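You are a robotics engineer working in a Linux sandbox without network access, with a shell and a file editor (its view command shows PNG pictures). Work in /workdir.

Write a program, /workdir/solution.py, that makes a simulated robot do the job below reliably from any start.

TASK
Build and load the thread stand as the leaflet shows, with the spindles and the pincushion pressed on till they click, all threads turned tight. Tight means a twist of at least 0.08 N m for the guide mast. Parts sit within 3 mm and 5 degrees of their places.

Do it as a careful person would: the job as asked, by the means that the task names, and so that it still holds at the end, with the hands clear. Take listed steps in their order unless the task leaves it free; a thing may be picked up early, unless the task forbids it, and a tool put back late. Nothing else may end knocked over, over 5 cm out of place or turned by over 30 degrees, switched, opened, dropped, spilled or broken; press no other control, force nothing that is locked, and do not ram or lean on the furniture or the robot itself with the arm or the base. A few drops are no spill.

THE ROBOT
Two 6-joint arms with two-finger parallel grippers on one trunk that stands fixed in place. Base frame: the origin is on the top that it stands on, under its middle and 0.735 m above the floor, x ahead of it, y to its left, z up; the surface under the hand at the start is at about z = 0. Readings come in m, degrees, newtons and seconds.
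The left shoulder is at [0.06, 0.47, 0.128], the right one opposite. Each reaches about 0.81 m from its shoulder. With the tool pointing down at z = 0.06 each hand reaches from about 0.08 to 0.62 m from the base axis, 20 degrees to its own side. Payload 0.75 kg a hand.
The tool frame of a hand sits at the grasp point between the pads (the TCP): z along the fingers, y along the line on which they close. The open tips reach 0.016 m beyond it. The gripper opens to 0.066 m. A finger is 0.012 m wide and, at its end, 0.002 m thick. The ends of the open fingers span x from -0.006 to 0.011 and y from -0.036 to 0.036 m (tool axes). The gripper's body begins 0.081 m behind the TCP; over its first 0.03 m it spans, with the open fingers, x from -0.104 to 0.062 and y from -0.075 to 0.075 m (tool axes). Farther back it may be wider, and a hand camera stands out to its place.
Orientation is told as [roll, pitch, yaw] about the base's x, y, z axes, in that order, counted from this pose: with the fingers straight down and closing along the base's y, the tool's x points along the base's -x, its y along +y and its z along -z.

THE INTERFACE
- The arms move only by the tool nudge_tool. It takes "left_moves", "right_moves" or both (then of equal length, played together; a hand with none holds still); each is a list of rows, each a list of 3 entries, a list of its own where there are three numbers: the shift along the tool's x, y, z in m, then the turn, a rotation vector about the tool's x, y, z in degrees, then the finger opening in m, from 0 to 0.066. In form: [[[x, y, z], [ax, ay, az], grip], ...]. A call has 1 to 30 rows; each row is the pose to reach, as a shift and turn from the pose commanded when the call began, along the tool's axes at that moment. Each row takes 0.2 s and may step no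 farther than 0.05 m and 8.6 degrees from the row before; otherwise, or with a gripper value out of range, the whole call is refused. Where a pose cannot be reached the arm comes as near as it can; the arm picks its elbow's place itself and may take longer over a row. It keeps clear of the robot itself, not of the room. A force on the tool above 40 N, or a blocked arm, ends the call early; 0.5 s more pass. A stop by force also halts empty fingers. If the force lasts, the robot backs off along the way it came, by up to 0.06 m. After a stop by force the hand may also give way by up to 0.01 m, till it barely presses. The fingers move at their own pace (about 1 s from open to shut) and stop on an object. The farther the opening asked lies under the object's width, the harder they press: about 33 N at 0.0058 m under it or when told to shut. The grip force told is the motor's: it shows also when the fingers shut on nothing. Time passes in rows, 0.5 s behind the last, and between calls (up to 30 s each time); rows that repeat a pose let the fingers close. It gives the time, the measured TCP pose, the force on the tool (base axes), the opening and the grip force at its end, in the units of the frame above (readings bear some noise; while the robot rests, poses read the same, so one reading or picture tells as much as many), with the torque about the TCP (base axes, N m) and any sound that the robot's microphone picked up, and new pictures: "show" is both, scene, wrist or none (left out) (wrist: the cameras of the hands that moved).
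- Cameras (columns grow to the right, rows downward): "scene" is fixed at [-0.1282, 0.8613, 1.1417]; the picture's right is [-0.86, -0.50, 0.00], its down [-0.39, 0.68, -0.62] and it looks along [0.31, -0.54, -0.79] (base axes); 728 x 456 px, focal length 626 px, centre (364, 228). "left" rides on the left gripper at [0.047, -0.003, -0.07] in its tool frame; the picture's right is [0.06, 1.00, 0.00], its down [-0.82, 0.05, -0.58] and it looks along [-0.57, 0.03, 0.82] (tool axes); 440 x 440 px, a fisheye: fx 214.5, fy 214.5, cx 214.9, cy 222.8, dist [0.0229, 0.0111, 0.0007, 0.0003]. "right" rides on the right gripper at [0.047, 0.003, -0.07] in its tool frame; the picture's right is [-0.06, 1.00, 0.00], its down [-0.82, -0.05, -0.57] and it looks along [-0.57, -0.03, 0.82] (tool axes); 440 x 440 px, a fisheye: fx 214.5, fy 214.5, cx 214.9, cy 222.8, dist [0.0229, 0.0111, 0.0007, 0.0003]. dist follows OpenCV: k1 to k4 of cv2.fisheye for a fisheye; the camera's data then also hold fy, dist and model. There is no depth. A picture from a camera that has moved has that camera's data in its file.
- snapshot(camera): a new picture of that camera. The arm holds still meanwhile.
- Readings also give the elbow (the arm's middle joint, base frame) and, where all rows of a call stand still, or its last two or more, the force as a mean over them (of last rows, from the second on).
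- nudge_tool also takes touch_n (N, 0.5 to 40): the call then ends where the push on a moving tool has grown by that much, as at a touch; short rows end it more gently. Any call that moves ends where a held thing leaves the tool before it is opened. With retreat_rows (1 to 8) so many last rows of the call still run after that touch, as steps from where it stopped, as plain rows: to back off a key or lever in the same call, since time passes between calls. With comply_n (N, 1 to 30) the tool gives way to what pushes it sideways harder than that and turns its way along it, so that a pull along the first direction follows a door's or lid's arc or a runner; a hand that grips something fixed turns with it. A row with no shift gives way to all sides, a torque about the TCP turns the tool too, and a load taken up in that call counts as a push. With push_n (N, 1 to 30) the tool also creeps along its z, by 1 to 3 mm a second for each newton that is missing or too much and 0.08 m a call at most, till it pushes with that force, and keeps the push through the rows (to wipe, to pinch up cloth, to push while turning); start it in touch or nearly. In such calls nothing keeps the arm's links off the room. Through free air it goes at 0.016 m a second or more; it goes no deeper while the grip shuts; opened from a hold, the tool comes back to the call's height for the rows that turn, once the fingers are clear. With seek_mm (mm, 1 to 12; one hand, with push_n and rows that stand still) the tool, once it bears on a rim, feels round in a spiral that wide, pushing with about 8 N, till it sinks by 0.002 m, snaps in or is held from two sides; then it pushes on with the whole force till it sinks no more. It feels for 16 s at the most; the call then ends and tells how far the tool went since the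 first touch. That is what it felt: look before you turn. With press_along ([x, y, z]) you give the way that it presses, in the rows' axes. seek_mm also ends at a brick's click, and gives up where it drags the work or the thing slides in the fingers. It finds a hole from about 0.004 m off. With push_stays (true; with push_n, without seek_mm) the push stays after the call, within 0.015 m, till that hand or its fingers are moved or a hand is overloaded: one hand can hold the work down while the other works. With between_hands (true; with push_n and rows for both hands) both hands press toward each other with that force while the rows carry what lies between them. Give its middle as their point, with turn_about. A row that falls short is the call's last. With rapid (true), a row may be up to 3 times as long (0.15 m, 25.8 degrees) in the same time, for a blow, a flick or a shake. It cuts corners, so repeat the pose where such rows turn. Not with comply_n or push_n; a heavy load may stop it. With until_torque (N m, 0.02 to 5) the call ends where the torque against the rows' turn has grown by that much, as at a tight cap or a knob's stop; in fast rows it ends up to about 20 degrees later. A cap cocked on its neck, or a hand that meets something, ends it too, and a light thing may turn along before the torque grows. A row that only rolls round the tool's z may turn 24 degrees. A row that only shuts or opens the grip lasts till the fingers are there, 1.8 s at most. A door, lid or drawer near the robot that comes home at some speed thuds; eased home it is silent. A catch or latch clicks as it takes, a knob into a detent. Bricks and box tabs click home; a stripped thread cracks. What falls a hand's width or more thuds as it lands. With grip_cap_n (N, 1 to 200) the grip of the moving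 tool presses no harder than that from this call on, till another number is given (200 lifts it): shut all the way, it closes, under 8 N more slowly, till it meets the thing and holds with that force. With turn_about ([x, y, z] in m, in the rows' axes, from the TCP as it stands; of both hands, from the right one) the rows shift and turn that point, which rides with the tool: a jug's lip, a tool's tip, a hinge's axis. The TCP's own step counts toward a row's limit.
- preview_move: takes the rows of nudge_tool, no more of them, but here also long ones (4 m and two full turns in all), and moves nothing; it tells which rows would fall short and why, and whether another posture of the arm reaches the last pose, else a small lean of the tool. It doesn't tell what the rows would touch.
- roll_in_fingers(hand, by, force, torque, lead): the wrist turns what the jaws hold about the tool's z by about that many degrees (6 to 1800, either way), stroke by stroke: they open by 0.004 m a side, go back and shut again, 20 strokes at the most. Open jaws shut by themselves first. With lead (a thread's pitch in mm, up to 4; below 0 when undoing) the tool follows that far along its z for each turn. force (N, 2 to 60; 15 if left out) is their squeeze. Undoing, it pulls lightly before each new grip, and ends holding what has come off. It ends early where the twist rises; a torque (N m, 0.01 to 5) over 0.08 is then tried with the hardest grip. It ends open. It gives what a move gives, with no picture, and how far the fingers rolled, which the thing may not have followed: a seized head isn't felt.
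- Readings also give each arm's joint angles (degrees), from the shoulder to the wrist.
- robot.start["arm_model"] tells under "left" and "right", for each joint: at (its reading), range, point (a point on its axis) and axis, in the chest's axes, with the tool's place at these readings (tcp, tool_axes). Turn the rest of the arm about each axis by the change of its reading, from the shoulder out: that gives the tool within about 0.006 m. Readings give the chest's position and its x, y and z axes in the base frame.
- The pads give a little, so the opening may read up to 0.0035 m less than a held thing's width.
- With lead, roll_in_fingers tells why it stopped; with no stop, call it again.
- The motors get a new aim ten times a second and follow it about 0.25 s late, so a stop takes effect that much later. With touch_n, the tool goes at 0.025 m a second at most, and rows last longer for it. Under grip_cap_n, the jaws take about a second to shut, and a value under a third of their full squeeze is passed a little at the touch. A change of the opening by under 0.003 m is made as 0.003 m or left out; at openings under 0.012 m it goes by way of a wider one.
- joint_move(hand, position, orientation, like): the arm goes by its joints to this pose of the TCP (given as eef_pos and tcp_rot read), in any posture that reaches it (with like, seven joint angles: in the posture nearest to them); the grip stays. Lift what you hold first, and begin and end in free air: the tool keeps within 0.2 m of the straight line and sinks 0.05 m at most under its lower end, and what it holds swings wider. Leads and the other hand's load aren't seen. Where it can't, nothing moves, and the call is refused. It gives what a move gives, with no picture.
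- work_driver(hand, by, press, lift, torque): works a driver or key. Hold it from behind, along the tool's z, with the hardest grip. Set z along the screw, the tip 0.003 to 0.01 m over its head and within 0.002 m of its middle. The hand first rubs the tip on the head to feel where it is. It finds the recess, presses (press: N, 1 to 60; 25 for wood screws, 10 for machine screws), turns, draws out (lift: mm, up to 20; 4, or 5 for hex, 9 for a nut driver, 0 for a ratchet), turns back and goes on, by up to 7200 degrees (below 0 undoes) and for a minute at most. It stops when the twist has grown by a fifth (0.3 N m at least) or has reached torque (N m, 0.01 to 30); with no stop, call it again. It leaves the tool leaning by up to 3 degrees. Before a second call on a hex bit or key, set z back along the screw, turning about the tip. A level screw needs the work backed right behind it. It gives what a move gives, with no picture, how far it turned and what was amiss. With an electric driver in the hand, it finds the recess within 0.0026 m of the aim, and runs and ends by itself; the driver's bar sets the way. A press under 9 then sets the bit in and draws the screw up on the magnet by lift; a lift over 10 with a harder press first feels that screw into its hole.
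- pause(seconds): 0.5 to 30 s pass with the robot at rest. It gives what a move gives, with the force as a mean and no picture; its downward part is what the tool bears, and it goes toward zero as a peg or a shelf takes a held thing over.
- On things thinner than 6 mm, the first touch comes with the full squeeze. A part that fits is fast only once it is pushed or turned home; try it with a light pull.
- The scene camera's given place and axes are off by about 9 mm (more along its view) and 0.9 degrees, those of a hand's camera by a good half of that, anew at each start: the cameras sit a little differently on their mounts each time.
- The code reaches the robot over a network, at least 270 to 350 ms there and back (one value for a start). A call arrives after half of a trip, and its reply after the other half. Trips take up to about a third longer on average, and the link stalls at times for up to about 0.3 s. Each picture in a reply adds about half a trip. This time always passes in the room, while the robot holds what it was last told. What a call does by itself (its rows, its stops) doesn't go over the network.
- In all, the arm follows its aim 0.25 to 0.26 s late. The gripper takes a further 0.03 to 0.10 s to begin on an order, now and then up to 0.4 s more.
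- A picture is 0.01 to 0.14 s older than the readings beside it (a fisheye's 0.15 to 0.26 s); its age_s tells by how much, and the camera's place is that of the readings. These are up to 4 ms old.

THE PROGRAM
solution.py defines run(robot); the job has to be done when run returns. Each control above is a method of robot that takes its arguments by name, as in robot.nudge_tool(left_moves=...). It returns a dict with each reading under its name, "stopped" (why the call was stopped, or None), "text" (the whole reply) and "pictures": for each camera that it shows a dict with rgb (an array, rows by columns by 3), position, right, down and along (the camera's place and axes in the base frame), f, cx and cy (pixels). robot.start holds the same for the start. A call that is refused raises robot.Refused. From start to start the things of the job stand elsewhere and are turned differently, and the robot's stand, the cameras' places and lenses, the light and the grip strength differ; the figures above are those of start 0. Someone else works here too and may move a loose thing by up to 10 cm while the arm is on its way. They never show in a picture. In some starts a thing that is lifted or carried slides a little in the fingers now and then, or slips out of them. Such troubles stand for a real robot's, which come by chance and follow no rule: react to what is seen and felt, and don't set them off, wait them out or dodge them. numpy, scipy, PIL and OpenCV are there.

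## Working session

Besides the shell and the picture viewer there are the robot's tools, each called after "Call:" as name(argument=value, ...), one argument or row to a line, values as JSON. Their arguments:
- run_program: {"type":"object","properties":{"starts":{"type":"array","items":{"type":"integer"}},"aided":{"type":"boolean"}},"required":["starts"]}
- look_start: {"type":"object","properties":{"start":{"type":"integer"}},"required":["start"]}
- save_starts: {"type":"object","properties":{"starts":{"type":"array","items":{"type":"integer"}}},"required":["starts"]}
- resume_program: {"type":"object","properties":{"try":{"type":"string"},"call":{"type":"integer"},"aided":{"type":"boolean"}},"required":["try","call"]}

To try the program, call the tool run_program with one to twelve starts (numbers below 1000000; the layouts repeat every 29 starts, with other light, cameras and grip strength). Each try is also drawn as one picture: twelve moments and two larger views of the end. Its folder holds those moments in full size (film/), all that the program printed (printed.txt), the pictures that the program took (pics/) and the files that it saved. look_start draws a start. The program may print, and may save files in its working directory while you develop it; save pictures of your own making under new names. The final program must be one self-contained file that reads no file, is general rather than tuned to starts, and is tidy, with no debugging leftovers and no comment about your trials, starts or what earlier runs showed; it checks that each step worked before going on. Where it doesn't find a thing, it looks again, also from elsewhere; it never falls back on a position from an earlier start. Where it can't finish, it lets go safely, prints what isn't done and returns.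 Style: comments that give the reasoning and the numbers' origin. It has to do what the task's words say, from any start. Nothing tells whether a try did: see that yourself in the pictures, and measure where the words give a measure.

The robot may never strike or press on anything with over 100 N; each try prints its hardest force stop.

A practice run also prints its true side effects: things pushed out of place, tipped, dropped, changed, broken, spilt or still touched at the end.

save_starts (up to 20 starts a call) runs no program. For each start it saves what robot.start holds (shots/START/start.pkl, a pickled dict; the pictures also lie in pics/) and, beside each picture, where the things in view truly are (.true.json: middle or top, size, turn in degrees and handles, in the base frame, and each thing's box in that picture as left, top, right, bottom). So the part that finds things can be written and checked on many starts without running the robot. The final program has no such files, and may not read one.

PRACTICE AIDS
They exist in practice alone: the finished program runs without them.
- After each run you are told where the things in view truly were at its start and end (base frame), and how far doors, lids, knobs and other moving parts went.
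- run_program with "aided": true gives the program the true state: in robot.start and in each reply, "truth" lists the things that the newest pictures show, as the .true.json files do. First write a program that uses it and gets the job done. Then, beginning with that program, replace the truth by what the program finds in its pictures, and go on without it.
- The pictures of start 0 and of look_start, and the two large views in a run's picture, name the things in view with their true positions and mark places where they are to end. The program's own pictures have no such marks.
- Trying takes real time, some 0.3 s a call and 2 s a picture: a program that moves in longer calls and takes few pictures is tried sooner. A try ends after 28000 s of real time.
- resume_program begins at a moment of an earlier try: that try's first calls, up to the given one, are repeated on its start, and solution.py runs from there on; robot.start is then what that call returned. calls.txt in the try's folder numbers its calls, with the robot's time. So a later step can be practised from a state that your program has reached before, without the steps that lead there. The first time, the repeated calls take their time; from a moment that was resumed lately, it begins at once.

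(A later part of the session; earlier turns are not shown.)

```bash
cd /workdir && cat src/p1_geometry.py src/p2_edges.py
```

```text
import itertools
from collections import namedtuple

import cv2
import numpy as np
from scipy.ndimage import gaussian_filter1d, maximum_filter1d
from scipy.spatial.transform import Rotation

cv2.setNumThreads(1)

# ----------------------------------------------------------------------------
# Rigid motions. A pose is a 4 x 4 matrix; lengths are in m, angles in radians.
# ----------------------------------------------------------------------------
MM = 1e-3
DEG = np.pi / 180
EX, EY, UP = np.eye(3)


class Trouble(Exception):
    """A step did not work; the text says what was seen or felt."""


def unit(v):
    return np.asarray(v, float) / (np.linalg.norm(v, axis=-1, keepdims=True) + 1e-12)


def norm(v):
    return float(np.linalg.norm(v))


def wrap(angle):
    return (angle + np.pi) % (2 * np.pi) - np.pi


def turn(vector):
    """The rotation matrix of a rotation vector."""
    return cv2.Rodrigues(np.array(vector, float).reshape(3, 1))[0]


def turn_vector(rotation):
    return Rotation.from_matrix(rotation).as_rotvec()


def turn_onto(a, b):
    """The shortest rotation that takes direction a to direction b."""
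    axis = np.cross(a, b)
    if norm(axis) < 1e-9:
        axis = 1e-12 * np.cross(a, EX if abs(a[0]) < 0.9 else EY)
    return turn(axis / norm(axis) * np.arctan2(norm(axis), np.dot(a, b)))


def angle_between(a, b):
    return float(np.arccos(np.clip(unit(a) @ unit(b), -1, 1)))


def pose(position=(0, 0, 0), rotation=np.eye(3)):
    matrix = np.eye(4)
    matrix[:3, :3], matrix[:3, 3] = rotation, position
    return matrix


def flat_pose(x, y, yaw, z=0.0):
    return pose((x, y, z), turn(yaw * UP))


def yaw_of(matrix):
    return float(np.arctan2(matrix[1, 0], matrix[0, 0]))


def inverse(matrix):
    return pose(-matrix[:3, :3].T @ matrix[:3, 3], matrix[:3, :3].T)


def apply(matrix, points):
    return np.asarray(points) @ matrix[:3, :3].T + matrix[:3, 3]


def shifted(matrix, shift):
    return pose(shift) @ matrix


def from_twist(twist):
    return pose(twist[:3], turn(twist[3:]))


def to_twist(matrix):
    return np.r_[matrix[:3, 3], turn_vector(matrix[:3, :3])]


def between(a, b, step=0.02, step_angle=6 * DEG):
    """Poses along the straight way from a (left out) to b."""
    twist = to_twist(inverse(a) @ b)
    count = int(np.ceil(max(norm(twist[:3]) / step, norm(twist[3:]) / step_angle, 1e-6)))
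    return [a @ from_twist(twist * (i + 1) / count) for i in range(count)]


TOOL_DOWN = np.diag([-1.0, 1.0, -1.0])  # the tool's axes at roll, pitch, yaw = 0


def tool_axes(yaw, lean=0.0):
    """Fingers down, the camera looking toward yaw; lean > 0 swings the tips that way."""
    return turn(yaw * UP) @ turn(-lean * EY) @ TOOL_DOWN


# ----------------------------------------------------------------------------
# The arm's kinematics; the link lengths are those of robot.start["arm_model"].
# ----------------------------------------------------------------------------
UPPER_ARM = np.array([0.06, 0.0, 0.30])  # shoulder to elbow, with the shoulder at 0
FOREARM = 0.30
HAND_LENGTH = 0.20  # wrist to TCP
SHOULDER = {"left": np.array([0.06, 0.47, 0.128]), "right": np.array([0.06, -0.47, 0.128])}
SIDE = {"left": 1, "right": -1}


def about_y(angle):
    c, s = np.cos(angle), np.sin(angle)
    return np.array([[c, 0, s], [0, 1, 0], [-s, 0, c]])


def about_z(angle):
    c, s = np.cos(angle), np.sin(angle)
    return np.array([[c, -s, 0], [s, c, 0], [0, 0, 1]])


def forward(hand, q, stretch=(0.0, 0.0)):
    """The tool's pose at six joint angles; stretch lengthens the two long links."""
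    sense = -SIDE[hand]
    axes = about_z(sense * q[0]) @ about_y(q[1])
    point = SHOULDER[hand] + axes @ (UPPER_ARM + stretch[0] * UP)
    axes = axes @ about_y(q[2])
    point = point + axes[:, 2] * (FOREARM + stretch[1])
    axes = axes @ about_z(sense * q[3]) @ about_y(q[4]) @ about_z(sense * q[5])
    return pose(point + HAND_LENGTH * axes[:, 2], axes)


def joints_for(hand, tool):
    """The elbow-up joint angles for a tool pose; a pose out of reach gives the stretched arm."""
    sense, upper = -SIDE[hand], norm(UPPER_ARM)
    bend = np.arctan2(UPPER_ARM[0], UPPER_ARM[2])
    wrist = tool[:3, 3] - HAND_LENGTH * tool[:3, 2] - SHOULDER[hand]
    span = np.clip(norm(wrist), 0.05, upper + FOREARM - 1e-6)
    swing = np.arctan2(wrist[1], wrist[0])
    elbow = np.arccos((span**2 - upper**2 - FOREARM**2) / (2 * upper * FOREARM)) + bend
    shoulder = (np.arctan2(np.hypot(*wrist[:2]), wrist[2]) - bend
                - np.arccos((span**2 + upper**2 - FOREARM**2) / (2 * upper * span)))
    rest = (about_z(swing) @ about_y(shoulder + elbow)).T @ tool[:3, :3]
    return np.array([sense * swing, shoulder, elbow, sense * np.arctan2(rest[1, 2], rest[0, 2]),
                     np.arccos(np.clip(rest[2, 2], -1, 1)),
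                     sense * np.arctan2(rest[2, 1], -rest[2, 0])])


# ----------------------------------------------------------------------------
# Pictures, and fitting the outlines of known shapes to their edges.
#
# An outline is an array with a row for each edge point, in the shape's frame:
# the point, the edge's direction, the outward direction, a weight for red, green
# and blue (the weighted colour rises outward), and 1 where it may also fall.
# ----------------------------------------------------------------------------
DARKER = (0.33, 0.33, 0.33, 0)
BRIGHTER = (-0.33, -0.33, -0.33, 0)
ANY_SHADE = (0.33, 0.33, 0.33, 1)
PROFILE_STEP = 0.5  # px between the samples across an edge
EDGE_FLOOR = 0.02  # relative change per px that grain and soft shadows stay under
# Straight edges fit best with the lens's centre this many px off the given one.
CENTRE_OFFSET = np.array([-0.2, -0.9])


class View:
    """A hand camera's picture, with the readings that belong to it."""

    def __init__(self, hand, picture, width, nominal_mount):
        self.hand, self.width, self.rgb = hand, width, picture["rgb"]
        self.focal = np.array([picture["f"], picture["fy"]])
        self.centre = np.array([picture["cx"], picture["cy"]]) + CENTRE_OFFSET
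        self.dist = np.array(picture["dist"])
        self.read = camera_of(picture) @ inverse(nominal_mount)
        self.joints = joints_for(hand, self.read)
        self.tool = self.camera = None  # true poses, set by the calibration
        self.free = np.ones(self.rgb.shape[:2], np.uint8)
        self.white = np.ones(3)

    def _radius_factor(self, angle):
        return 1 + angle**2 * np.polyval(self.dist[::-1], angle**2)

    def project(self, points):
        """Pixels of points in the camera's frame (OpenCV's fisheye model)."""
        points = np.asarray(points, float)
        aside = np.hypot(points[..., 0], points[..., 1]) + 1e-12
        angle = np.arctan2(aside, points[..., 2])
        scale = angle * self._radius_factor(angle) / aside
        return points[..., :2] * scale[..., None] * self.focal + self.centre

    def pixels(self, points):
        return self.project(apply(inverse(self.camera), points))

    def ray(self, pixel):
        flat = (np.asarray(pixel, float) - self.centre) / self.focal
        angle = radius = norm(flat) + 1e-9
        for _ in range(8):
            angle = radius / self._radius_factor(angle)
        return self.camera[:3, :3] @ np.r_[flat / radius * np.sin(angle), np.cos(angle)]

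    def at_height(self, pixel, z):
        ray = self.ray(pixel)
        return self.camera[:3, 3] + ray * (z - self.camera[2, 3]) / min(ray[2], -1e-3)

    def shows(self, pixels):
        """Which pixels lie in the picture and are not covered."""
        index = np.round(pixels).astype(int)
        limit = np.array(self.free.shape[::-1]) - 3
        inside = ((index >= 3) & (index < limit)).all(-1)
        index = np.clip(index, 0, limit)
        return inside & (self.free[index[..., 1], index[..., 0]] > 0)

    def colours(self, pixels):
        grid = np.atleast_2d(pixels).astype(np.float32)
        grid = grid if grid.ndim == 3 else grid[None]
        found = cv2.remap(self.rgb.astype(np.float32), grid[..., 0], grid[..., 1],
                          cv2.INTER_LINEAR, borderMode=cv2.BORDER_REPLICATE)
        return found.reshape(np.shape(pixels)[:-1] + (3,))

    def uncover(self):
        """Everything inside the fisheye's image circle (67 degrees) counts as seen."""
        self.free[:] = 0
        cv2.circle(self.free, tuple(np.int32(self.centre)), int(1.17 * self.focal[0]), 1, -1)

    def cover_fingers(self):
        for side in (1, -1):
            corners = FINGER_SHADOW * [1, side, 1] + [0, side * self.width / 2, 0]
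            rim = np.vstack([np.linspace(a, b, 10) for a, b in zip(corners, np.roll(corners, -1, 0))])
            cv2.fillPoly(self.free, [np.int32(np.round(self.pixels(apply(self.tool, rim))))], 0)

    def cover(self, points):
        """Leave out the part of the picture that the hull of these points takes up."""
        local = apply(inverse(self.camera), points)
        local = local[local[:, 2] > 0]
        if len(local) > 2:
            cv2.fillConvexPoly(self.free, cv2.convexHull(np.int32(np.round(self.project(local)))), 0)


def camera_of(picture):
    u, _, v = np.linalg.svd(np.c_[picture["right"], picture["down"], picture["along"]])
    return pose(picture["position"], u @ v)


def line_edge(a, b, outward, look, count):
    a, b = np.array(a, float), np.array(b, float)
    points = a + (b - a) * ((np.arange(count) + 0.5) / count)[:, None]
    return np.hstack([points, np.tile(np.r_[unit(b - a), outward, look], (count, 1))])


def ring_edge(centre, radius, look, count):
    angle = np.arange(count) * 2 * np.pi / count
    outward = np.c_[np.cos(angle), np.sin(angle), 0 * angle]
    return np.hstack([centre + radius * outward, np.cross(UP, outward), outward,
                      np.tile(look, (count, 1))])


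def slab_edges(eye, half, bottom, top, look, spacing):
    """A slab's silhouette: the lower edge of a side that faces the eye, else the upper one."""
    edges = []
    for axis, sign in itertools.product((0, 1), (1, -1)):
        outward, along = sign * np.eye(3)[axis], half[1 - axis] * np.eye(3)[1 - axis]
        middle = half[axis] * outward + UP * (bottom if sign * eye[axis] > half[axis] else top)
        edges.append(line_edge(middle - along, middle + along, outward, look,
                               max(3, int(2 * half[1 - axis] / spacing))))
    return np.vstack(edges)


def edge_profiles(view, in_camera, outline, reach):
    """For the outline's visible points: how strongly the picture shows such an edge at each
    offset up to reach px, and how that offset changes with a twist of the shape."""
    edges = outline(inverse(in_camera)[:3, 3])
    edges = edges[view.shows(view.project(apply(in_camera, edges[:, :3])))]
    if not len(edges):
        return np.zeros((0, int(2 * reach / PROFILE_STEP) + 1)), np.zeros((0, 6))
    points, tiny = edges[:, :3], 1e-5
    pixel = view.project(apply(in_camera, points))
    slope = np.stack([view.project(apply(in_camera, points + tiny * e)) - pixel
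                      for e in np.eye(3)], -1) / tiny
    along = unit(np.einsum("nij,nj->ni", slope, edges[:, 3:6]))
    normal = along[:, ::-1] * [1, -1]
    normal *= np.sign(np.einsum("ni,nij,nj->n", normal, slope, edges[:, 6:9]))[:, None]
    by_shift = np.einsum("ni,nij->nj", normal, slope)
    margin = 4
    offsets = np.arange(-reach - margin, reach + margin + 0.01, PROFILE_STEP)
    grid = pixel[:, None] + offsets[:, None] * normal[:, None]
    samples = view.colours(np.vstack([grid + k * along[:, None] for k in (-1.2, 0, 1.2)]))
    samples = samples.reshape(3, len(points), -1, 3).mean(0)
    # Dividing by the local level makes an edge in shadow count as much as one in the light.
    change = (gaussian_filter1d(samples, 1.4, axis=1, order=1) / PROFILE_STEP
              / (gaussian_filter1d(samples, 8, axis=1) + 12))
    strength = np.einsum("nsc,nc->ns", change, edges[:, 9:12])
    strength = np.where(edges[:, 12:13] > 0, abs(strength), strength) * view.shows(grid)
    cut = int(margin / PROFILE_STEP)
    return strength[:, cut:-cut], np.hstack([by_shift, np.cross(points, by_shift)])


def nearest_edges(strength, reach):
    """The offset and strength of each profile's best peak, nearer ones preferred."""
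    offsets = np.arange(-reach, reach + 0.01, PROFILE_STEP)
    peak = (strength[:, 1:-1] > strength[:, :-2]) & (strength[:, 1:-1] >= strength[:, 2:])
    merit = peak * np.maximum(strength[:, 1:-1], 0) * np.exp(-(offsets[1:-1] / reach) ** 2)
    rows, best = np.arange(len(strength)), merit.argmax(1) + 1
    a, b, c = (strength[rows, best + k] for k in (-1, 0, 1))
    found = merit.max(1) > 0
    fine = np.where(found, (a - c) / np.minimum(2 * (a - 2 * b + c), -1e-9), 0)
    return offsets[best] + PROFILE_STEP * fine, b * found


Fit = namedtuple("Fit", "z weight found seen")


def fit_outlines(pairs, place, size, search=True):
    """Find the unknowns z (a priori standard normal) for which the outlines lie on the edges.

    pairs are (view, outline); place(z) gives each shape's pose in its view's camera frame.
    Gives z, its inverse covariance, and for each pair how many points were found and seen.
    """
    def linearise(z):
        poses, tiny = place(z), 1e-3
        back = [inverse(p) for p in poses]
        steps = np.array([[b @ p for b, p in zip(back, place(z + tiny * e))] for e in np.eye(size)])
        twists = np.concatenate([steps[..., :3, 3], steps[..., [2, 0, 1], [1, 2, 0]]], -1)
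        return twists.transpose(1, 2, 0) / tiny

    def measure(z, reach):
        parts = [edge_profiles(view, p, outline, reach) for (view, outline), p in zip(pairs, place(z))]
        owner = np.concatenate([np.full(len(s), i) for i, (s, _) in enumerate(parts)]).astype(int)
        return (np.vstack([s for s, _ in parts]),
                np.vstack([j @ t for (_, j), t in zip(parts, twists)]), owner)

    z = np.zeros(size)
    twists = linearise(z)
    for spread in (1.0, 0.3) if search else ():
        _, jacobian, _ = measure(z, 1)
        if len(jacobian) < 6:
            break
        doubt = spread * np.percentile(np.linalg.norm(jacobian, axis=1), 80)
        if doubt < 1.2:
            break
        reach = int(np.clip(2.5 * doubt, 4, 45))
        strength, jacobian, _ = measure(z, reach)
        z = z + search_edges(strength, jacobian, reach, z, spread)
        twists = linearise(z) if spread == 1.0 else twists
    for reach in (4, 3, 2):
        strength, jacobian, owner = measure(z, reach)
        offset, height = nearest_edges(strength, reach)
        trust, step = np.clip(height / EDGE_FLOOR - 1, 0, 2) / 2, np.zeros(size)
        for scale in (0.6 * reach, 0.4 * reach, 0.8):
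            # Neighbouring points err alike, so each counts as if it were 0.7 px uncertain.
            weight = trust / (1 + ((offset - jacobian @ step) / scale) ** 2) ** 2 / 0.7**2
            normal = jacobian.T @ (jacobian * weight[:, None]) + np.eye(size)
            step = np.linalg.solve(normal, jacobian.T @ (weight * offset) - z)
        z = z + step
    good = (trust > 0) & (abs(offset - jacobian @ step) < 1.0)
    return Fit(z, normal, np.bincount(owner, good, len(pairs)), np.bincount(owner, None, len(pairs)))


def search_edges(strength, jacobian, reach, z, spread):
    """The step of z that puts the most points on an edge, by ever narrower random trials."""
    rng = np.random.default_rng(0)
    _, gain, ways = np.linalg.svd(jacobian, full_matrices=False)
    ways = ways[: max(1, int((gain > 0.5 * np.sqrt(len(jacobian))).sum()))]
    moves, rows = jacobian @ ways.T, np.arange(len(jacobian))
    merit = np.tanh(np.maximum(strength, 0) / (3 * EDGE_FLOOR))
    mean, factor = np.zeros(len(ways)), spread * np.eye(len(ways))
    for _ in range(7):
        blur = max(1.0, 0.3 * np.median(np.linalg.norm(moves @ factor, axis=1)) / PROFILE_STEP)
        soft = gaussian_filter1d(maximum_filter1d(merit, int(blur) | 1, axis=1), 0.6 * blur, axis=1)
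        soft[:, [0, -1]] = 0
        trials = mean + rng.standard_normal((800, len(ways))) @ factor.T
        index = np.clip(((trials @ moves.T + reach) / PROFILE_STEP + 0.5).astype(int), 0, soft.shape[1] - 1)
        score = 60 * soft[rows, index].mean(1) - 0.5 * ((trials @ ways + z) ** 2).sum(1)
        best = trials[np.argsort(-score)[:30]]
        mean = best.mean(0)
        factor = np.linalg.cholesky(1.4 * np.atleast_2d(np.cov(best.T)) + 1e-8 * np.eye(len(ways)))
    return mean @ ways
```

```bash
cd /workdir && cat src/p3_calibration.py dev.py t9.py solution.py
```

```text
# ----------------------------------------------------------------------------
# Calibration: one Kalman filter for both arms' errors, the cameras' mounts, the
# mat and the stand's base plate. Every picture that shows them improves it.
# ----------------------------------------------------------------------------
# The mat and the plate, measured in rectified pictures. The plate's x runs along it
# toward the pincushion's peg, its y from the bobbin pins toward the masts' studs.
MAT_HALF = np.array([0.429, 0.169])
MAT_TOP = 0.009
PLATE_HALF = np.array([0.130, 0.065])
PLATE_TOP = 0.0135
HOLES = [np.array([x, 0.0, PLATE_TOP]) for x in (-0.068, 0.0, 0.068)]
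HOLE_RADIUS = 0.0038
PINS = [np.array([x, -0.047, PLATE_TOP]) for x in (-0.068, 0.0, 0.068)]
STUDS = [np.array([x, 0.048, PLATE_TOP]) for x in (-0.110, 0.110)]
PEG = np.array([0.110, -0.043, PLATE_TOP])

# A finger's edges as its camera sees them (tool frame, y from the pad's face), triangulated
# from pictures at several openings; and a loose rim round all that the finger covers.
FINGER_EDGES = [((8.27, 2.27, 15), (15.27, 18.0, -20), (0, 1, 1), 14),
                ((8, 0.12, 15.84), (0, 0.12, 15.84), (0, -1, 0), 5),
                ((-2.1, 0.25, 14), (-21.6, 5.58, -40), (0, -1, 0), 16)]
FINGER_SHADOW = MM * np.array([[9.5, -1, 17], [-3, -1, 17], [-37, 8.5, -80], [-37, 120, -80],
                               [30, 120, -50], [26, 40, -38], [17, 19, -19], [9.5, 3, 17]])


def finger_outline(width):
    edges = [line_edge((MM * np.array(a) + width / 2 * EY) * [1, side, 1],
                       (MM * np.array(b) + width / 2 * EY) * [1, side, 1],
                       np.array(outward) * [1, side, 1], DARKER, count)
             for a, b, outward, count in FINGER_EDGES for side in (1, -1)]
    return lambda eye: np.vstack(edges)


def mat_outline(eye):
    return slab_edges(eye, MAT_HALF, -MAT_TOP, 0, DARKER, 0.015)


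def plate_outline(eye):
    # The plate is blue-grey, so it stands out from the mat most in the red channel.
    return np.vstack([slab_edges(eye, PLATE_HALF, 0, PLATE_TOP, (1, 0, 0, 0), 0.005)]
                     + [ring_edge(hole, HOLE_RADIUS, DARKER, 8) for hole in HOLES])


class Calibration:
    # For each arm: six joint offsets, the shoulder's place, two link lengths, the camera's
    # mount. The spreads follow the task's figures (2 to 6 degrees at the tool; a camera some
    # 5 mm and 0.5 degrees off, more along its view).
    ARM_SPREAD = np.r_[DEG * np.array([1.3, 0.8, 0.8, 2.5, 2.0, 2.5]), [1.2 * MM] * 5,
                       MM * np.array([4, 4, 9]), [0.35 * DEG] * 3]
    ARM = {"left": slice(0, 17), "right": slice(17, 34)}
    FLAT = {"mat": slice(34, 37), "plate": slice(37, 40)}  # x, y, yaw
    # What no model explains of one reading: the encoders' steps and the gears' play.
    JITTER = np.r_[[0.5 * MM] * 3, [0.12 * DEG] * 3]

    def __init__(self, start):
        self.state = np.zeros(40)
        self.covariance = np.diag(np.r_[self.ARM_SPREAD, self.ARM_SPREAD, [1e-6] * 6] ** 2)
        self.mount = {hand: inverse(tool_reading(start, hand)) @ camera_of(start["pictures"][hand])
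                      for hand in SIDE}
        self.known = set()

    def tool(self, hand, joints, state=None):
        """Where the tool truly is when the joints read so."""
        errors = (self.state if state is None else state)[self.ARM[hand]]
        return shifted(forward(hand, joints + errors[:6], errors[9:11]), errors[6:9])

    def joints(self, hand, tool):
        """What the joints read when the tool truly is there."""
        errors = self.state[self.ARM[hand]]
        aim = shifted(tool, -errors[6:9])
        joints = joints_for(hand, aim)
        stretch = forward(hand, joints, errors[9:11])[:3, 3] - forward(hand, joints)[:3, 3]
        return joints_for(hand, shifted(aim, -stretch)) - errors[:6]

    def camera_in_tool(self, hand, state=None):
        errors = (self.state if state is None else state)[self.ARM[hand]]
        return self.mount[hand] @ from_twist(errors[11:])

    def frame(self, name, state=None):
        return flat_pose(*(self.state if state is None else state)[self.FLAT[name]], MAT_TOP)

    def locate(self, view):
        """Give a view the poses that the readings and the calibration so far tell."""
        view.tool = self.tool(view.hand, view.joints)
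        view.camera = view.tool @ self.camera_in_tool(view.hand)
        view.uncover()
        view.cover_fingers()

    def doubt(self, name, shift, angle, guess=None):
        """Admit that the mat or the plate may have moved so far, or start from a new guess."""
        part = self.FLAT[name]
        if guess is not None:
            self.state[part] = guess
            self.covariance[part, :] = self.covariance[:, part] = 0
            self.known.add(name)
        self.covariance[part, part] += np.diag([shift, shift, angle]) ** 2

    def _absorb(self, fit, factor):
        size = len(self.state)
        self.state = self.state + factor @ fit.z[:size]
        self.covariance = factor @ np.linalg.inv(fit.weight)[:size, :size] @ factor.T

    def learn_mount(self, views):
        """Place a camera on its hand by where it sees the fingers."""
        factor = np.linalg.cholesky(self.covariance)
        for view in views:
            view.uncover()
        fit = fit_outlines(
            [(view, finger_outline(view.width)) for view in views],
            lambda z: [inverse(self.camera_in_tool(views[0].hand, self.state + factor @ z))] * len(views),
            len(self.state))
        good = fit.found.sum() > 0.75 * fit.seen.sum()
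        if good:
            self._absorb(fit, factor)
        for view in views:
            self.locate(view)
        return good

    def learn(self, view, names=("mat", "plate")):
        """Refine the filter and the view's pose by the mat and the plate in it.
        Gives, by name, how many of their edge points were found and how many were in view."""
        names = [name for name in names if name in self.known]
        factor, size = np.linalg.cholesky(self.covariance), len(self.state)

        def tool_at(z):
            tool = self.tool(view.hand, view.joints, self.state + factor @ z[:size])
            return tool @ from_twist(self.JITTER * z[size:])

        def place(z):
            state = self.state + factor @ z[:size]
            world = inverse(tool_at(z) @ self.camera_in_tool(view.hand, state))
            return [world @ self.frame(name, state) for name in names]

        outlines = {"mat": mat_outline, "plate": plate_outline}
        fit = fit_outlines([(view, outlines[name]) for name in names], place, size + 6)
        if fit.found.sum() > max(20, 0.45 * fit.seen.sum()) and norm(fit.z) < 7:
            view.tool = tool_at(fit.z)
            self._absorb(fit, factor)
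            view.camera = view.tool @ self.camera_in_tool(view.hand)
            return dict(zip(names, zip(fit.found, fit.seen)))
        return {name: (0, seen) for name, seen in zip(names, fit.seen)}


def tool_reading(reply, hand):
    rotation = Rotation.from_euler("xyz", reply[hand + "_tcp_rot"], degrees=True).as_matrix()
    return pose(reply[hand + "_eef_pos"], rotation @ TOOL_DOWN)


"""development helpers: load the parts, draw fits"""
import glob,sys,pickle,time,os
os.environ['OMP_NUM_THREADS']='1'; os.environ['OPENBLAS_NUM_THREADS']='1'
for _f in sorted(glob.glob('/workdir/src/p*.py')): exec(compile(open(_f).read(),_f,'exec'),globals())
np.set_printoptions(precision=2,suppress=True,linewidth=200)
def overlay(view,items,k=2,crop=None,mask=False,gamma=.75):
    """items: (pose in world, outline)"""
    im=cv2.resize(view.rgb,None,fx=k,fy=k,interpolation=cv2.INTER_CUBIC); im=np.uint8(255*(im/255)**gamma)
    if mask: m=cv2.resize(view.free,None,fx=k,fy=k,interpolation=cv2.INTER_NEAREST)==0; im[m,2]=np.minimum(im[m,2],215)+40
    for M,outline in items:
        C=inverse(view.camera)@M; E=outline(inverse(C)[:3,3]); uv=view.project(apply(C,E[:,:3])); ok=view.shows(uv)
        if not ok.any(): continue
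        st,_=edge_profiles(view,C,outline,2); d,h=nearest_edges(st,2)
        for q,g in zip(uv[ok],(h>EDGE_FLOOR)&(abs(d)<1)):
            cv2.circle(im,tuple(np.int32((q+.5)*k*16-8)),14,(0,255,0) if g else (255,0,0),-1,cv2.LINE_AA,4)
    if crop is not None: x,y,w=[int(c*k) for c in crop]; im=cv2.getRectSubPix(im,(2*w,2*w),(x,y))
    return im
def sheet(ims,cols,out='/workdir/v/m.png'):
    h=max(i.shape[0] for i in ims); w=max(i.shape[1] for i in ims)
    ims=[cv2.copyMakeBorder(np.ascontiguousarray(i),0,h-i.shape[0],0,w-i.shape[1],0) for i in ims]
    while len(ims)%cols: ims.append(np.zeros_like(ims[0]))
    cv2.imwrite(out,np.vstack([np.hstack(ims[i:i+cols]) for i in range(0,len(ims),cols)])[:,:,::-1])
from dev import *
bases={3:(.38,.05,-90),21:(.38,.05,-90),0:(.399,-.003,-179),12:(.379,-.02,-177)}
ims=[]
for s,b in bases.items():
    st,L=pickle.load(open(f'runs/005_start{s}/log.pkl','rb')); cal=Calibration(st); t=time.time()
    V=[View(h,r['pictures'][h],r[h+'_width'],cal.mount[h]) for h,c,r in L if r['pictures']]
    print(cal.learn_mount(V[22:25]),cal.learn_mount(V[48:51]),time.time()-t)
    cal.doubt('mat',.01,.02,(.385,.045,-np.pi/2)); cal.doubt('plate',.01,.03,(b[0]+.008,b[1]-.005,b[2]*DEG+.02))
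    E=[]
    for v in V[:22]+V[26:48]:
        cal.locate(v); p=inverse(cal.frame('plate'))@v.tool; r=cal.learn(v); e=to_twist(inverse(p)@inverse(cal.frame('plate'))@v.tool)
        E.append(np.r_[e[:3]/MM,e[3:]/DEG,r['plate'][0]/max(1,r['plate'][1]),r['mat'][0]/max(1,r['mat'][1])])
    E=np.array(E); print(E[:4]); print(np.sqrt((E[np.r_[5:22,27:44],:6]**2).mean(0)),E[:,6:].mean(0),(E[:,6:].sum(1)==0).sum(),time.time()-t,cal.state[34:]*[1e3,1e3,57.3,1e3,1e3,57.3]); print(cal.state[6:11]/MM,cal.state[23:28]/MM)
    ims+=[overlay(v,[(cal.frame('mat'),mat_outline),(cal.frame('plate'),plate_outline)],1,mask=True) for v in(V[0],V[24],V[30])]
sheet(ims,4)
import numpy as np, pickle, time, os, sys
sys.path.insert(0,'/workdir')
from geo import *
np.set_printoptions(precision=2,suppress=True,linewidth=220)
LOG=[]
def run(robot):
    h='left'; st=robot.start
    cmd=T(rot([0,0,0]),st[h+'_eef_pos'])
    def go(poses,tag='',**k):
        nonlocal cmd
        rows=[]
        for M in poses:
            D=inv(cmd)@M; rows.append([list(D[:3,3]),list(np.degrees(logr(D[:3,:3]))),.066])
        t=time.time(); r=robot.nudge_tool(left_moves=rows,**k); cmd=poses[-1]; rep(r,tag+' %.1fs'%(time.time()-t)); return r
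    def rep(r,tag):
        M=T(rot(r[h+'_tcp_rot']),r[h+'_eef_pos']); LOG.append((tag,cmd,r))
        print(tag,r['t'],'cmd',cmd[:3,3]*1e3,'err',(M[:3,3]-cmd[:3,3])*1e3,np.degrees(ik6(h,M)-ik6(h,cmd)),r[h+'_ft_force'],r['stopped'] or '')
    def line(M,n): 
        D=inv(cmd)@M; return [cmd@T(rv(logr(D[:3,:3])*(i+1)/n),D[:3,3]*(i+1)/n) for i in range(n)]
    P=T(rot([0,0,0]),[.34,.1,.12])
    go(line(P,6),'go')
    for i in range(3): rep(robot.pause(seconds=2),'pause')
    for ax in range(3):
        for d in(1,1,1,2,-1,-1,-1,-1,-2,-4,4):
            go([T(p=np.eye(3)[ax]*d*1e-3)@cmd]*2,'step %d %d'%(ax,d))
    for j in range(6):
        for d in(3,-3,-3,3):
            q=ik6(h,cmd); q[j]+=np.radians(d); go(line(fk6(h,q)[0],2),'joint %d %d'%(j,d))
    for k in range(3):
        go(line(T(p=np.roll([.03,-.02,-.02],k))@P,3),'away')
        q=ik6(h,P)
        go(line(P,3)+[fk6(h,q+np.radians([.6,1,1,1,1,1])*np.array([1,1,-1,1,1,1])*a*(-1)**i)[0] for i,a in enumerate(np.linspace(1,0,8)) for _ in range(2)],'degauss')
    pickle.dump(LOG,open('log.pkl','wb'))
```

View /workdir/start0/pics/000_scene.png

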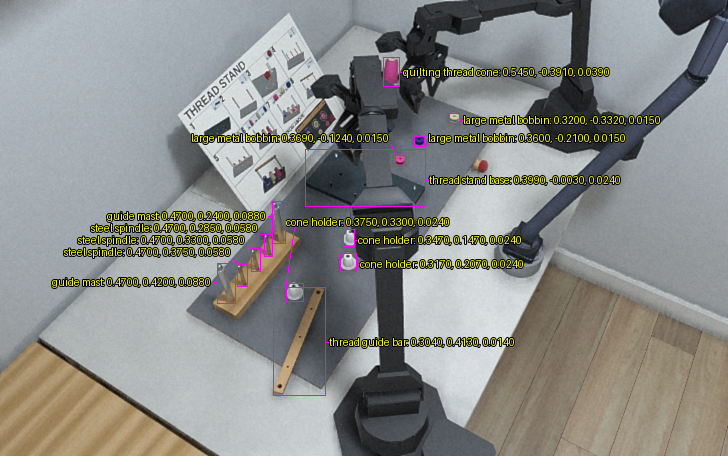

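```bash
cd /workdir && python3 tools_sum.py | head -60; cat tools_sum.py; cat mont.py; ls runs/004_start10/pics runs/005_start3/pics | head -100; cat shots/3/pics/*scene*.true.json | head -80
```

```text
0 16 base (399,  -3 y-179) bar (304, 413 y -76) mast [0.47, 0.24] [0.47, 0.42]
     H (317, 207) (347, 147) (375, 330) C (441,-126) (502,-246) (545,-391 z39 t18) B (320,-332) (360,-210) (369,-124) 
1 16 base (472,  54 y  84) bar (211, 151 y  81) mast [0.47, 0.24] [0.47, 0.42]
     H (389, 351) (395, 454) (560, 402 z21 t24) C (383,-472 z33 t0) (502,-144) (523,-275) B (312,-160) (314,-218) (348,-292) 
2 16 base (381,  24 y 178) bar (250, 283 y -46) mast [0.47, 0.14] [0.47, 0.32]
     H (386, 349) (561, 325 z21 t23) (564, 217 z20 t20) C (469,-494 z39 t20) (510,-392) (515,-210) B (317,-305) (325,-438) (365,-135) 
3 16 base (380,  50 y -90) bar (249, 126 y 105) mast [0.47, 0.24] [0.47, 0.42]
     H (342, 257) (405, 416) (531, 435) C (451,-470 z33 t0) (497,-316) (511,  86) B (327,-177) (358,-294) (359,-368) 
4 16 base (380,  50 y -90) bar (224, 317 y-137) mast [0.47, 0.24] [0.47, 0.42]
     H (368, 234) (388, 336) (436, 492 z20 t22) C (432,-340) (446,-465 z33 t0) (494, -21) B (321,-111) (347,-378) (348,-218) 
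5 16 base (405,  -5 y 178) bar (185, 329 y-158 z12 t4) mast [0.463, 0.413] [0.464, 0.233]
     H (345, 215) (527, 484 z21 t25) (553, 396 z21 t24) C (446,-152) (449,-406 z38 t14) (531,-385) B (324,-162) (331,-275) (342,-360) 
6 16 base (380,  14 y  93) bar (235, 194 y 110) mast [0.47, 0.24] [0.47, 0.42]
     H (311, 371) (363, 489 z21 t25) (378, 397) C (436,-394 z39 t19) (510, -63) (575,-291 z37 t12) B (314,-306) (360,-150) (372,-349) 
7 16 base (383,  -2 y -90) bar (226, 260 y 118) mast [0.474, 0.188] [0.474, 0.368]
     H (358, 170) (398, 271) (541, 319) C (399,-450 z38 t15) (517,-168) (540,-392) B (314,-180) (337,-350) (350,-307) 
8 16 base (380, -50 y -90) bar (212, 276 y 136) mast [0.47, 0.14] [0.47, 0.32]
     H (351, 153) (373, 216) (548, 332) C (428,-495 z39 t17) (505,-133) (546,-329) B (320,-436) (336,-252) (360,-310) 
9 16 base (380, -50 y -90) bar (188, 212 y -64 z11 t6) mast [0.47, 0.14] [0.47, 0.32]
     H (335, 299) (438, 395 z20 t18) (510, 391 z21 t23) C (477,-280) (523,-192) (534,-508 z37 t11) B (316,-352) (324,-434) (375,-310) 
10 16 base (380,  50 y -90) bar (255, 154 y  78) mast [0.47, 0.24] [0.47, 0.42]
     H (332, 347) (345, 256) (372, 459) C (503,  49) (538,-367) (570,-199 z38 t14) B (311,-337) (316,-128) (377,-372) 
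11 16 base (412,  59 y -94) bar (188, 274 y -99 z10 t11) mast [0.47, 0.248] [0.471, 0.428]
     H (329, 255) (338, 392) (536, 296) C (421,-200) (500,-148) (544,-268) B (356,-201) (357,-141) (366,-362) 
12 16 base (379, -20 y-177) bar (186, 271 y -32 z12 t4) mast [0.47, 0.24] [0.47, 0.42]
     H (368, 151) (380, 415) (454, 493 z20 t20) C (457,-409 z33 t0) (476,-149) (541,-230) B (311,-353) (359,-340) (361,-254) 
13 16 base (378,  65 y -90) bar (249, 288 y -75) mast [0.466, 0.435] [0.467, 0.255]
     H (340, 505 z21 t26) (344, 277) (557, 464 z21 t23) C (397,-328) (494,  23) (549,-336) B (316,-292) (339,-191) (360,-255) 
14 16 base (425, -19 y-178) bar (184, 158 y 156 z12 t4) mast [0.465, 0.413] [0.466, 0.233]
     H (346, 189) (355,  92) (389, 467) C (421,-407 z38 t14) (446,-145) (573,-272 z33 t0) B (310,-167) (321,-327) (334,-254) 
15 16 base (380,  50 y -90) bar (147, 117 y  81) mast [0.47, 0.24] [0.47, 0.42]
     H (375, 330) (388, 493 z20 t21) (547, 297) C (443,-353) (453,-207) (520,  25) B (314,-201) (321,-360) (342,-115) 
16 16 base (427, -10 y   2) bar (239, 373 y  32) mast [0.47, 0.24] [0.47, 0.42]
     H (384, 320) (393, 467) (394, 400) C (531,-154) (541,-261) (560,-372 z39 t19) B (326,-339) (354,-180) (373,-385 z12 t39) 
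17 16 base (444,  68 y -85) bar (296, 414 y -74) mast [0.476, 0.243] [0.476, 0.423]
     H (382, 473) (438, 482) (472, 547 z15 t0) C (404,-446 z33 t0) (421,-152) (535,-291) B (319, -73) (356,-128) (377,-364) 
18 16 base (380,  50 y -90) bar (258, 343 y -79) mast [0.47, 0.24] [0.47, 0.42]
     H (329, 385) (349, 479) (402, 455) C (395,-396 z39 t16) (512,  87) (545,-324) B (335,-253) (379,-304) (380,-194) 
19 16 base (388,  47 y-177) bar (221, 305 y -25) mast [0.47, 0.24] [0.47, 0.42]
     H (349, 186) (546, 366) (560, 447 z21 t24) C (427,-352) (443,-127) (521,-342) B (334,-323) (344,-369) (367,-109) 
20 16 base (380,  50 y -90) bar (238, 349 y 111) mast [0.47, 0.24] [0.47, 0.42]
     H (340, 469) (377, 290) (542, 440) C (422,-365) (509,   7) (531,-373) B (312,-137) (319,-344) (333,-211) 
21 16 base (380,  50 y -90) bar (188, 296 y 153 z12 t4) mast [0.47, 0.24] [0.47, 0.42]
     H (339, 356) (360, 274) (373, 424) C (488,-433 z33 t0) (499,   5) (566,-221 z39 t17) B (316,-372) (323,-302) (328,-171) 
22 16 base (380,  50 y -90) bar (265, 439 y 102) mast [0.47, 0.24] [0.47, 0.42]
     H (398, 453) (561, 373 z21 t23) (681, 396 z15 t0) C (420,-212) (503,-460 z33 t0) (518,   3) B (320,-201) (359,-366) (370,-135) 
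23 16 base (413,  33 y  78) bar (258,  96 y  79) mast [0.464, 0.407] [0.465, 0.227]
     H (314, 458) (385, 305) (607, 445 z15 t0) C (407,-150) (494,-367) (496,-278) B (315,-182) (358,-224) (359,-284) 
24 16 base (380,  40 y -90) bar (234, 273 y-104) mast [0.468, 0.411] [0.469, 0.231]
     H (391, 455) (554, 499 z15 t0) (559, 399 z21 t24) C (422,-182) (513, -38) (539,-346) B (347,-302) (348,-368) (350,-141) 
25 16 base (380,  50 y -90) bar (229, 303 y-147) mast [0.47, 0.24] [0.47, 0.42]
     H (375, 330) (393, 495 z20 t19) (397, 397) C (469,-313) (502,-155) (582,-288 z33 t0) B (342,-370) (344,-197) (348,-296) 
26 16 base (418,  84 y  17) bar (187, 175 y -96 z9 t28) mast [0.47, 0.24] [0.47, 0.42]
     H (384, 358) (386, 461) (447, 495 z20 t19) C (408, -91) (501,-252) (566,-343 z39 t16) B (326,-361) (352,-192) (374,-261) 
27 16 base (380,  50 y -90) bar (291, 430 y  93) mast [0.47, 0.24] [0.47, 0.42]
     H (320, 237) (390, 373) (531, 494 z20 t20) C (446,-247) (482,-394 z39 t18) (490, 113) B (311,-131) (312,-248) (329,-357) 
28 16 base (378,  40 y -89) bar (232, 387 y  56) mast [0.463, 0.411] [0.466, 0.231]
     H (347, 362) (384, 425) (538, 337) C (522,-106) (537,-387) (549,-282) B (326,-326) (344,-133) (381,-218) 
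29 16 base (399,  -3 y-179) bar (304, 413 y -76) mast [0.47, 0.24] [0.47, 0.42]
     H (317, 207) (347, 147) (375, 330) C (441,-126) (502,-246) (545,-391 z39 t18) B (320,-332) (360,-210) (369,-124) 
import json,glob,sys
def load(s):
    allt={}
    for c in ['scene','left','right']:
        for t in json.load(open(f'shots/{s}/pics/000_{c}.true.json'))['things']:
            allt[(t['name'],tuple(t['centre']))]=t
    return [t for k,t in sorted(allt.items())]
if __name__=='__main__':
  for s in range(32):
    T=load(s)
    def f(n): return ' '.join('(%3d,%4d%s)'%(t['centre'][0]*1e3,t['centre'][1]*1e3,(' z%d t%d'%(t['centre'][2]*1e3,t['tilt']) if (t['tilt'] or abs(t['foot_top_z'][0]-.009)>.002) else '')) for t in T if t['name']==n)
    def g(n): return ' '.join('(%3d,%4d y%4d%s)'%(t['centre'][0]*1e3,t['centre'][1]*1e3,t['yaw'],(' z%d t%d'%(t['centre'][2]*1e3,t['tilt']) if t['tilt'] else '')) for t in T if t['name']==n)
    m=[t for t in T if t['name']=='guide mast']
    print(s,len(T),'base',g('thread stand base'),'bar',g('thread guide bar'),'mast',m[0]['centre'][:2],m[-1]['centre'][:2])
    print('     H',f('cone holder'),'C',f('quilting thread cone'),'B',f('large metal bobbin'), set(t['name'] for t in T)-{'cone holder','quilting thread cone','large metal bobbin','thread stand base','thread guide bar','guide mast','steel spindle'} or '')
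import sys,cv2,numpy as np,glob
def mont(files,out='v/m.png',cols=3,scale=1.5,crop=None,flip=True):
    ims=[]
    for f in files:
        im=cv2.imread(f)
        if flip and im.shape[0]==440: im=im[::-1,::-1]
        if crop: im=im[crop[1]:crop[3],crop[0]:crop[2]]
        im=cv2.resize(im,None,fx=scale,fy=scale,interpolation=cv2.INTER_CUBIC)
        cv2.putText(im,f.split('/')[-1][:-4],(5,20),0,0.6,(0,255,255),2)
        ims.append(im)
    h=max(i.shape[0] for i in ims); w=max(i.shape[1] for i in ims)
    ims=[cv2.copyMakeBorder(i,0,h-i.shape[0],0,w-i.shape[1],0) for i in ims]
    while len(ims)%cols: ims.append(np.zeros_like(ims[0]))
    cv2.imwrite(out,np.vstack([np.hstack(ims[i:i+cols]) for i in range(0,len(ims),cols)]))
if __name__=='__main__':
    mont(sys.argv[3:],cols=int(sys.argv[1]),scale=float(sys.argv[2]))
runs/004_start10/pics:
000_left.json
000_left.png
000_right.json
000_right.png
000_scene.json
000_scene.png
001_right.json
001_right.png
002_left.json
002_left.png
003_left.json
003_left.png
005_left.json
005_left.png
006_left.json
006_left.png
007_left.json
007_left.png
009_left.json
009_left.png
010_left.json
010_left.png
011_left.json
011_left.png
013_left.json
013_left.png
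013_scene.json
013_scene.png
014_left.json
014_left.png

runs/005_start3/pics:
000_left.json
000_left.png
000_right.json
000_right.png
000_scene.json
000_scene.png
002_left.json
002_left.png
004_left.json
004_left.png
005_left.json
005_left.png
007_left.json
007_left.png
008_left.json
008_left.png
009_left.json
009_left.png
011_left.json
011_left.png
012_left.json
012_left.png
014_left.json
014_left.png
015_left.json
015_left.png
017_left.json
017_left.png
018_left.json
018_left.png
020_left.json
020_left.png
021_left.json
021_left.png
023_left.json
023_left.png
024_left.json
024_left.png
026_left.json
026_left.png
027_left.json
027_left.png
029_left.json
029_left.png
030_left.json
030_left.png
032_left.json
032_left.png
033_left.json
033_left.png
038_left.json
038_left.png
040_left.json
040_left.png
043_left.json
043_left.png
046_left.json
046_left.png
048_right.json
048_right.png
050_right.json
050_right.png
051_right.json
051_right.png
053_right.json
053_right.png
054_right.json
{"time_s": 0.0, "things": [{"name": "thread stand base", "centre": [0.38, 0.05, 0.024], "size": [0.26, 0.13, 0.03], "yaw": -90.0, "tilt": 0, "foot_top_z": [0.009, 0.039], "box": [299, 224, 386, 283]}, {"name": "cone holder", "centre": [0.405, 0.416, 0.024], "size": [0.036, 0.036, 0.03], "yaw": 72.0, "tilt": 0, "foot_top_z": [0.009, 0.039], "box": [249, 315, 263, 331]}, {"name": "quilting thread cone", "centre": [0.451, -0.47, 0.033], "size": [0.05, 0.05, 0.066], "yaw": 84.0, "tilt": 0, "foot_top_z": [0.0, 0.066], "box": [403, 137, 416, 160]}, {"name": "large metal bobbin", "centre": [0.327, -0.177, 0.015], "size": [0.025, 0.025, 0.011], "yaw": 62.0, "tilt": 0, "foot_top_z": [0.009, 0.02], "box": [394, 206, 402, 214]}, {"name": "cone holder", "centre": [0.342, 0.257, 0.024], "size": [0.036, 0.036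, 0.03], "yaw": -73.0, "tilt": 0, "foot_top_z": [0.009, 0.039], "box": [306, 287, 319, 302]}, {"name": "quilting thread cone", "centre": [0.511, 0.086, 0.042], "size": [0.05, 0.05, 0.066], "yaw": 54.0, "tilt": 0, "foot_top_z": [0.009, 0.075], "box": [291, 217, 308, 244]}, {"name": "large metal bobbin", "centre": [0.358, -0.294, 0.015], "size": [0.025, 0.025, 0.011], "yaw": -152.0, "tilt": 0, "foot_top_z": [0.009, 0.02], "box": [404, 184, 412, 191]}, {"name": "cone holder", "centre": [0.531, 0.435, 0.024], "size": [0.036, 0.036, 0.03], "yaw": -178.0, "tilt": 0, "foot_top_z": [0.009, 0.039], "box": [207, 300, 221, 316]}, {"name": "quilting thread cone", "centre": [0.497, -0.316, 0.042], "size": [0.05, 0.05, 0.066], "yaw": 164.0, "tilt": 0, "foot_top_z": [0.009, 0.075], "box": [368, 153, 382, 176]}, {"name": "large metal bobbin", "centre": [0.359, -0.368, 0.015], "size": [0.025, 0.025, 0.011], "yaw": 177.0, "tilt": 0, "foot_top_z": [0.009, 0.02], "box": [415, 172, 423, 179]}, {"name": "thread guide bar", "centre": [0.249, 0.126, 0.014], "size": [0.244, 0.02, 0.009], "yaw": 105.0, "tilt": 0, "foot_top_z": [0.009, 0.018], "box": [365, 248, 384, 292]}, {"name": "steel spindle", "centre": [0.47, 0.375, 0.058], "size": [0.008, 0.008, 0.09], "yaw": 90.0, "tilt": 0, "foot_top_z": [0.013, 0.103], "box": [241, 280, 247, 301]}, {"name": "steel spindle", "centre": [0.47, 0.33, 0.058], "size": [0.008, 0.008, 0.09], "yaw": 90.0, "tilt": 0, "foot_top_z": [0.013, 0.103], "box": [252, 269, 258, 290]}, {"name": "steel spindle", "centre": [0.47, 0.285, 0.058], "size": [0.008, 0.008, 0.09], "yaw": 90.0, "tilt": 0, "foot_top_z": [0.013, 0.103], "box": [263, 259, 269, 280]}, {"name": "guide mast", "centre": [0.47, 0.42, 0.088], "size": [0.014, 0.014, 0.149], "yaw": 90.0, "tilt": 0, "foot_top_z":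 [0.013, 0.162], "box": [225, 274, 237, 313]}, {"name": "guide mast", "centre": [0.47, 0.24, 0.088], "size": [0.014, 0.014, 0.149], "yaw": 90.0, "tilt": 0, "foot_top_z": [0.013, 0.162], "box": [271, 233, 280, 271]}]}
```

```bash
cd /workdir && python3 mont.py 3 1.4 runs/004_start10/pics/001_right.png runs/004_start10/pics/00[235679]_left.png runs/004_start10/pics/01[01]_left.png
```

```text
(no output)
```

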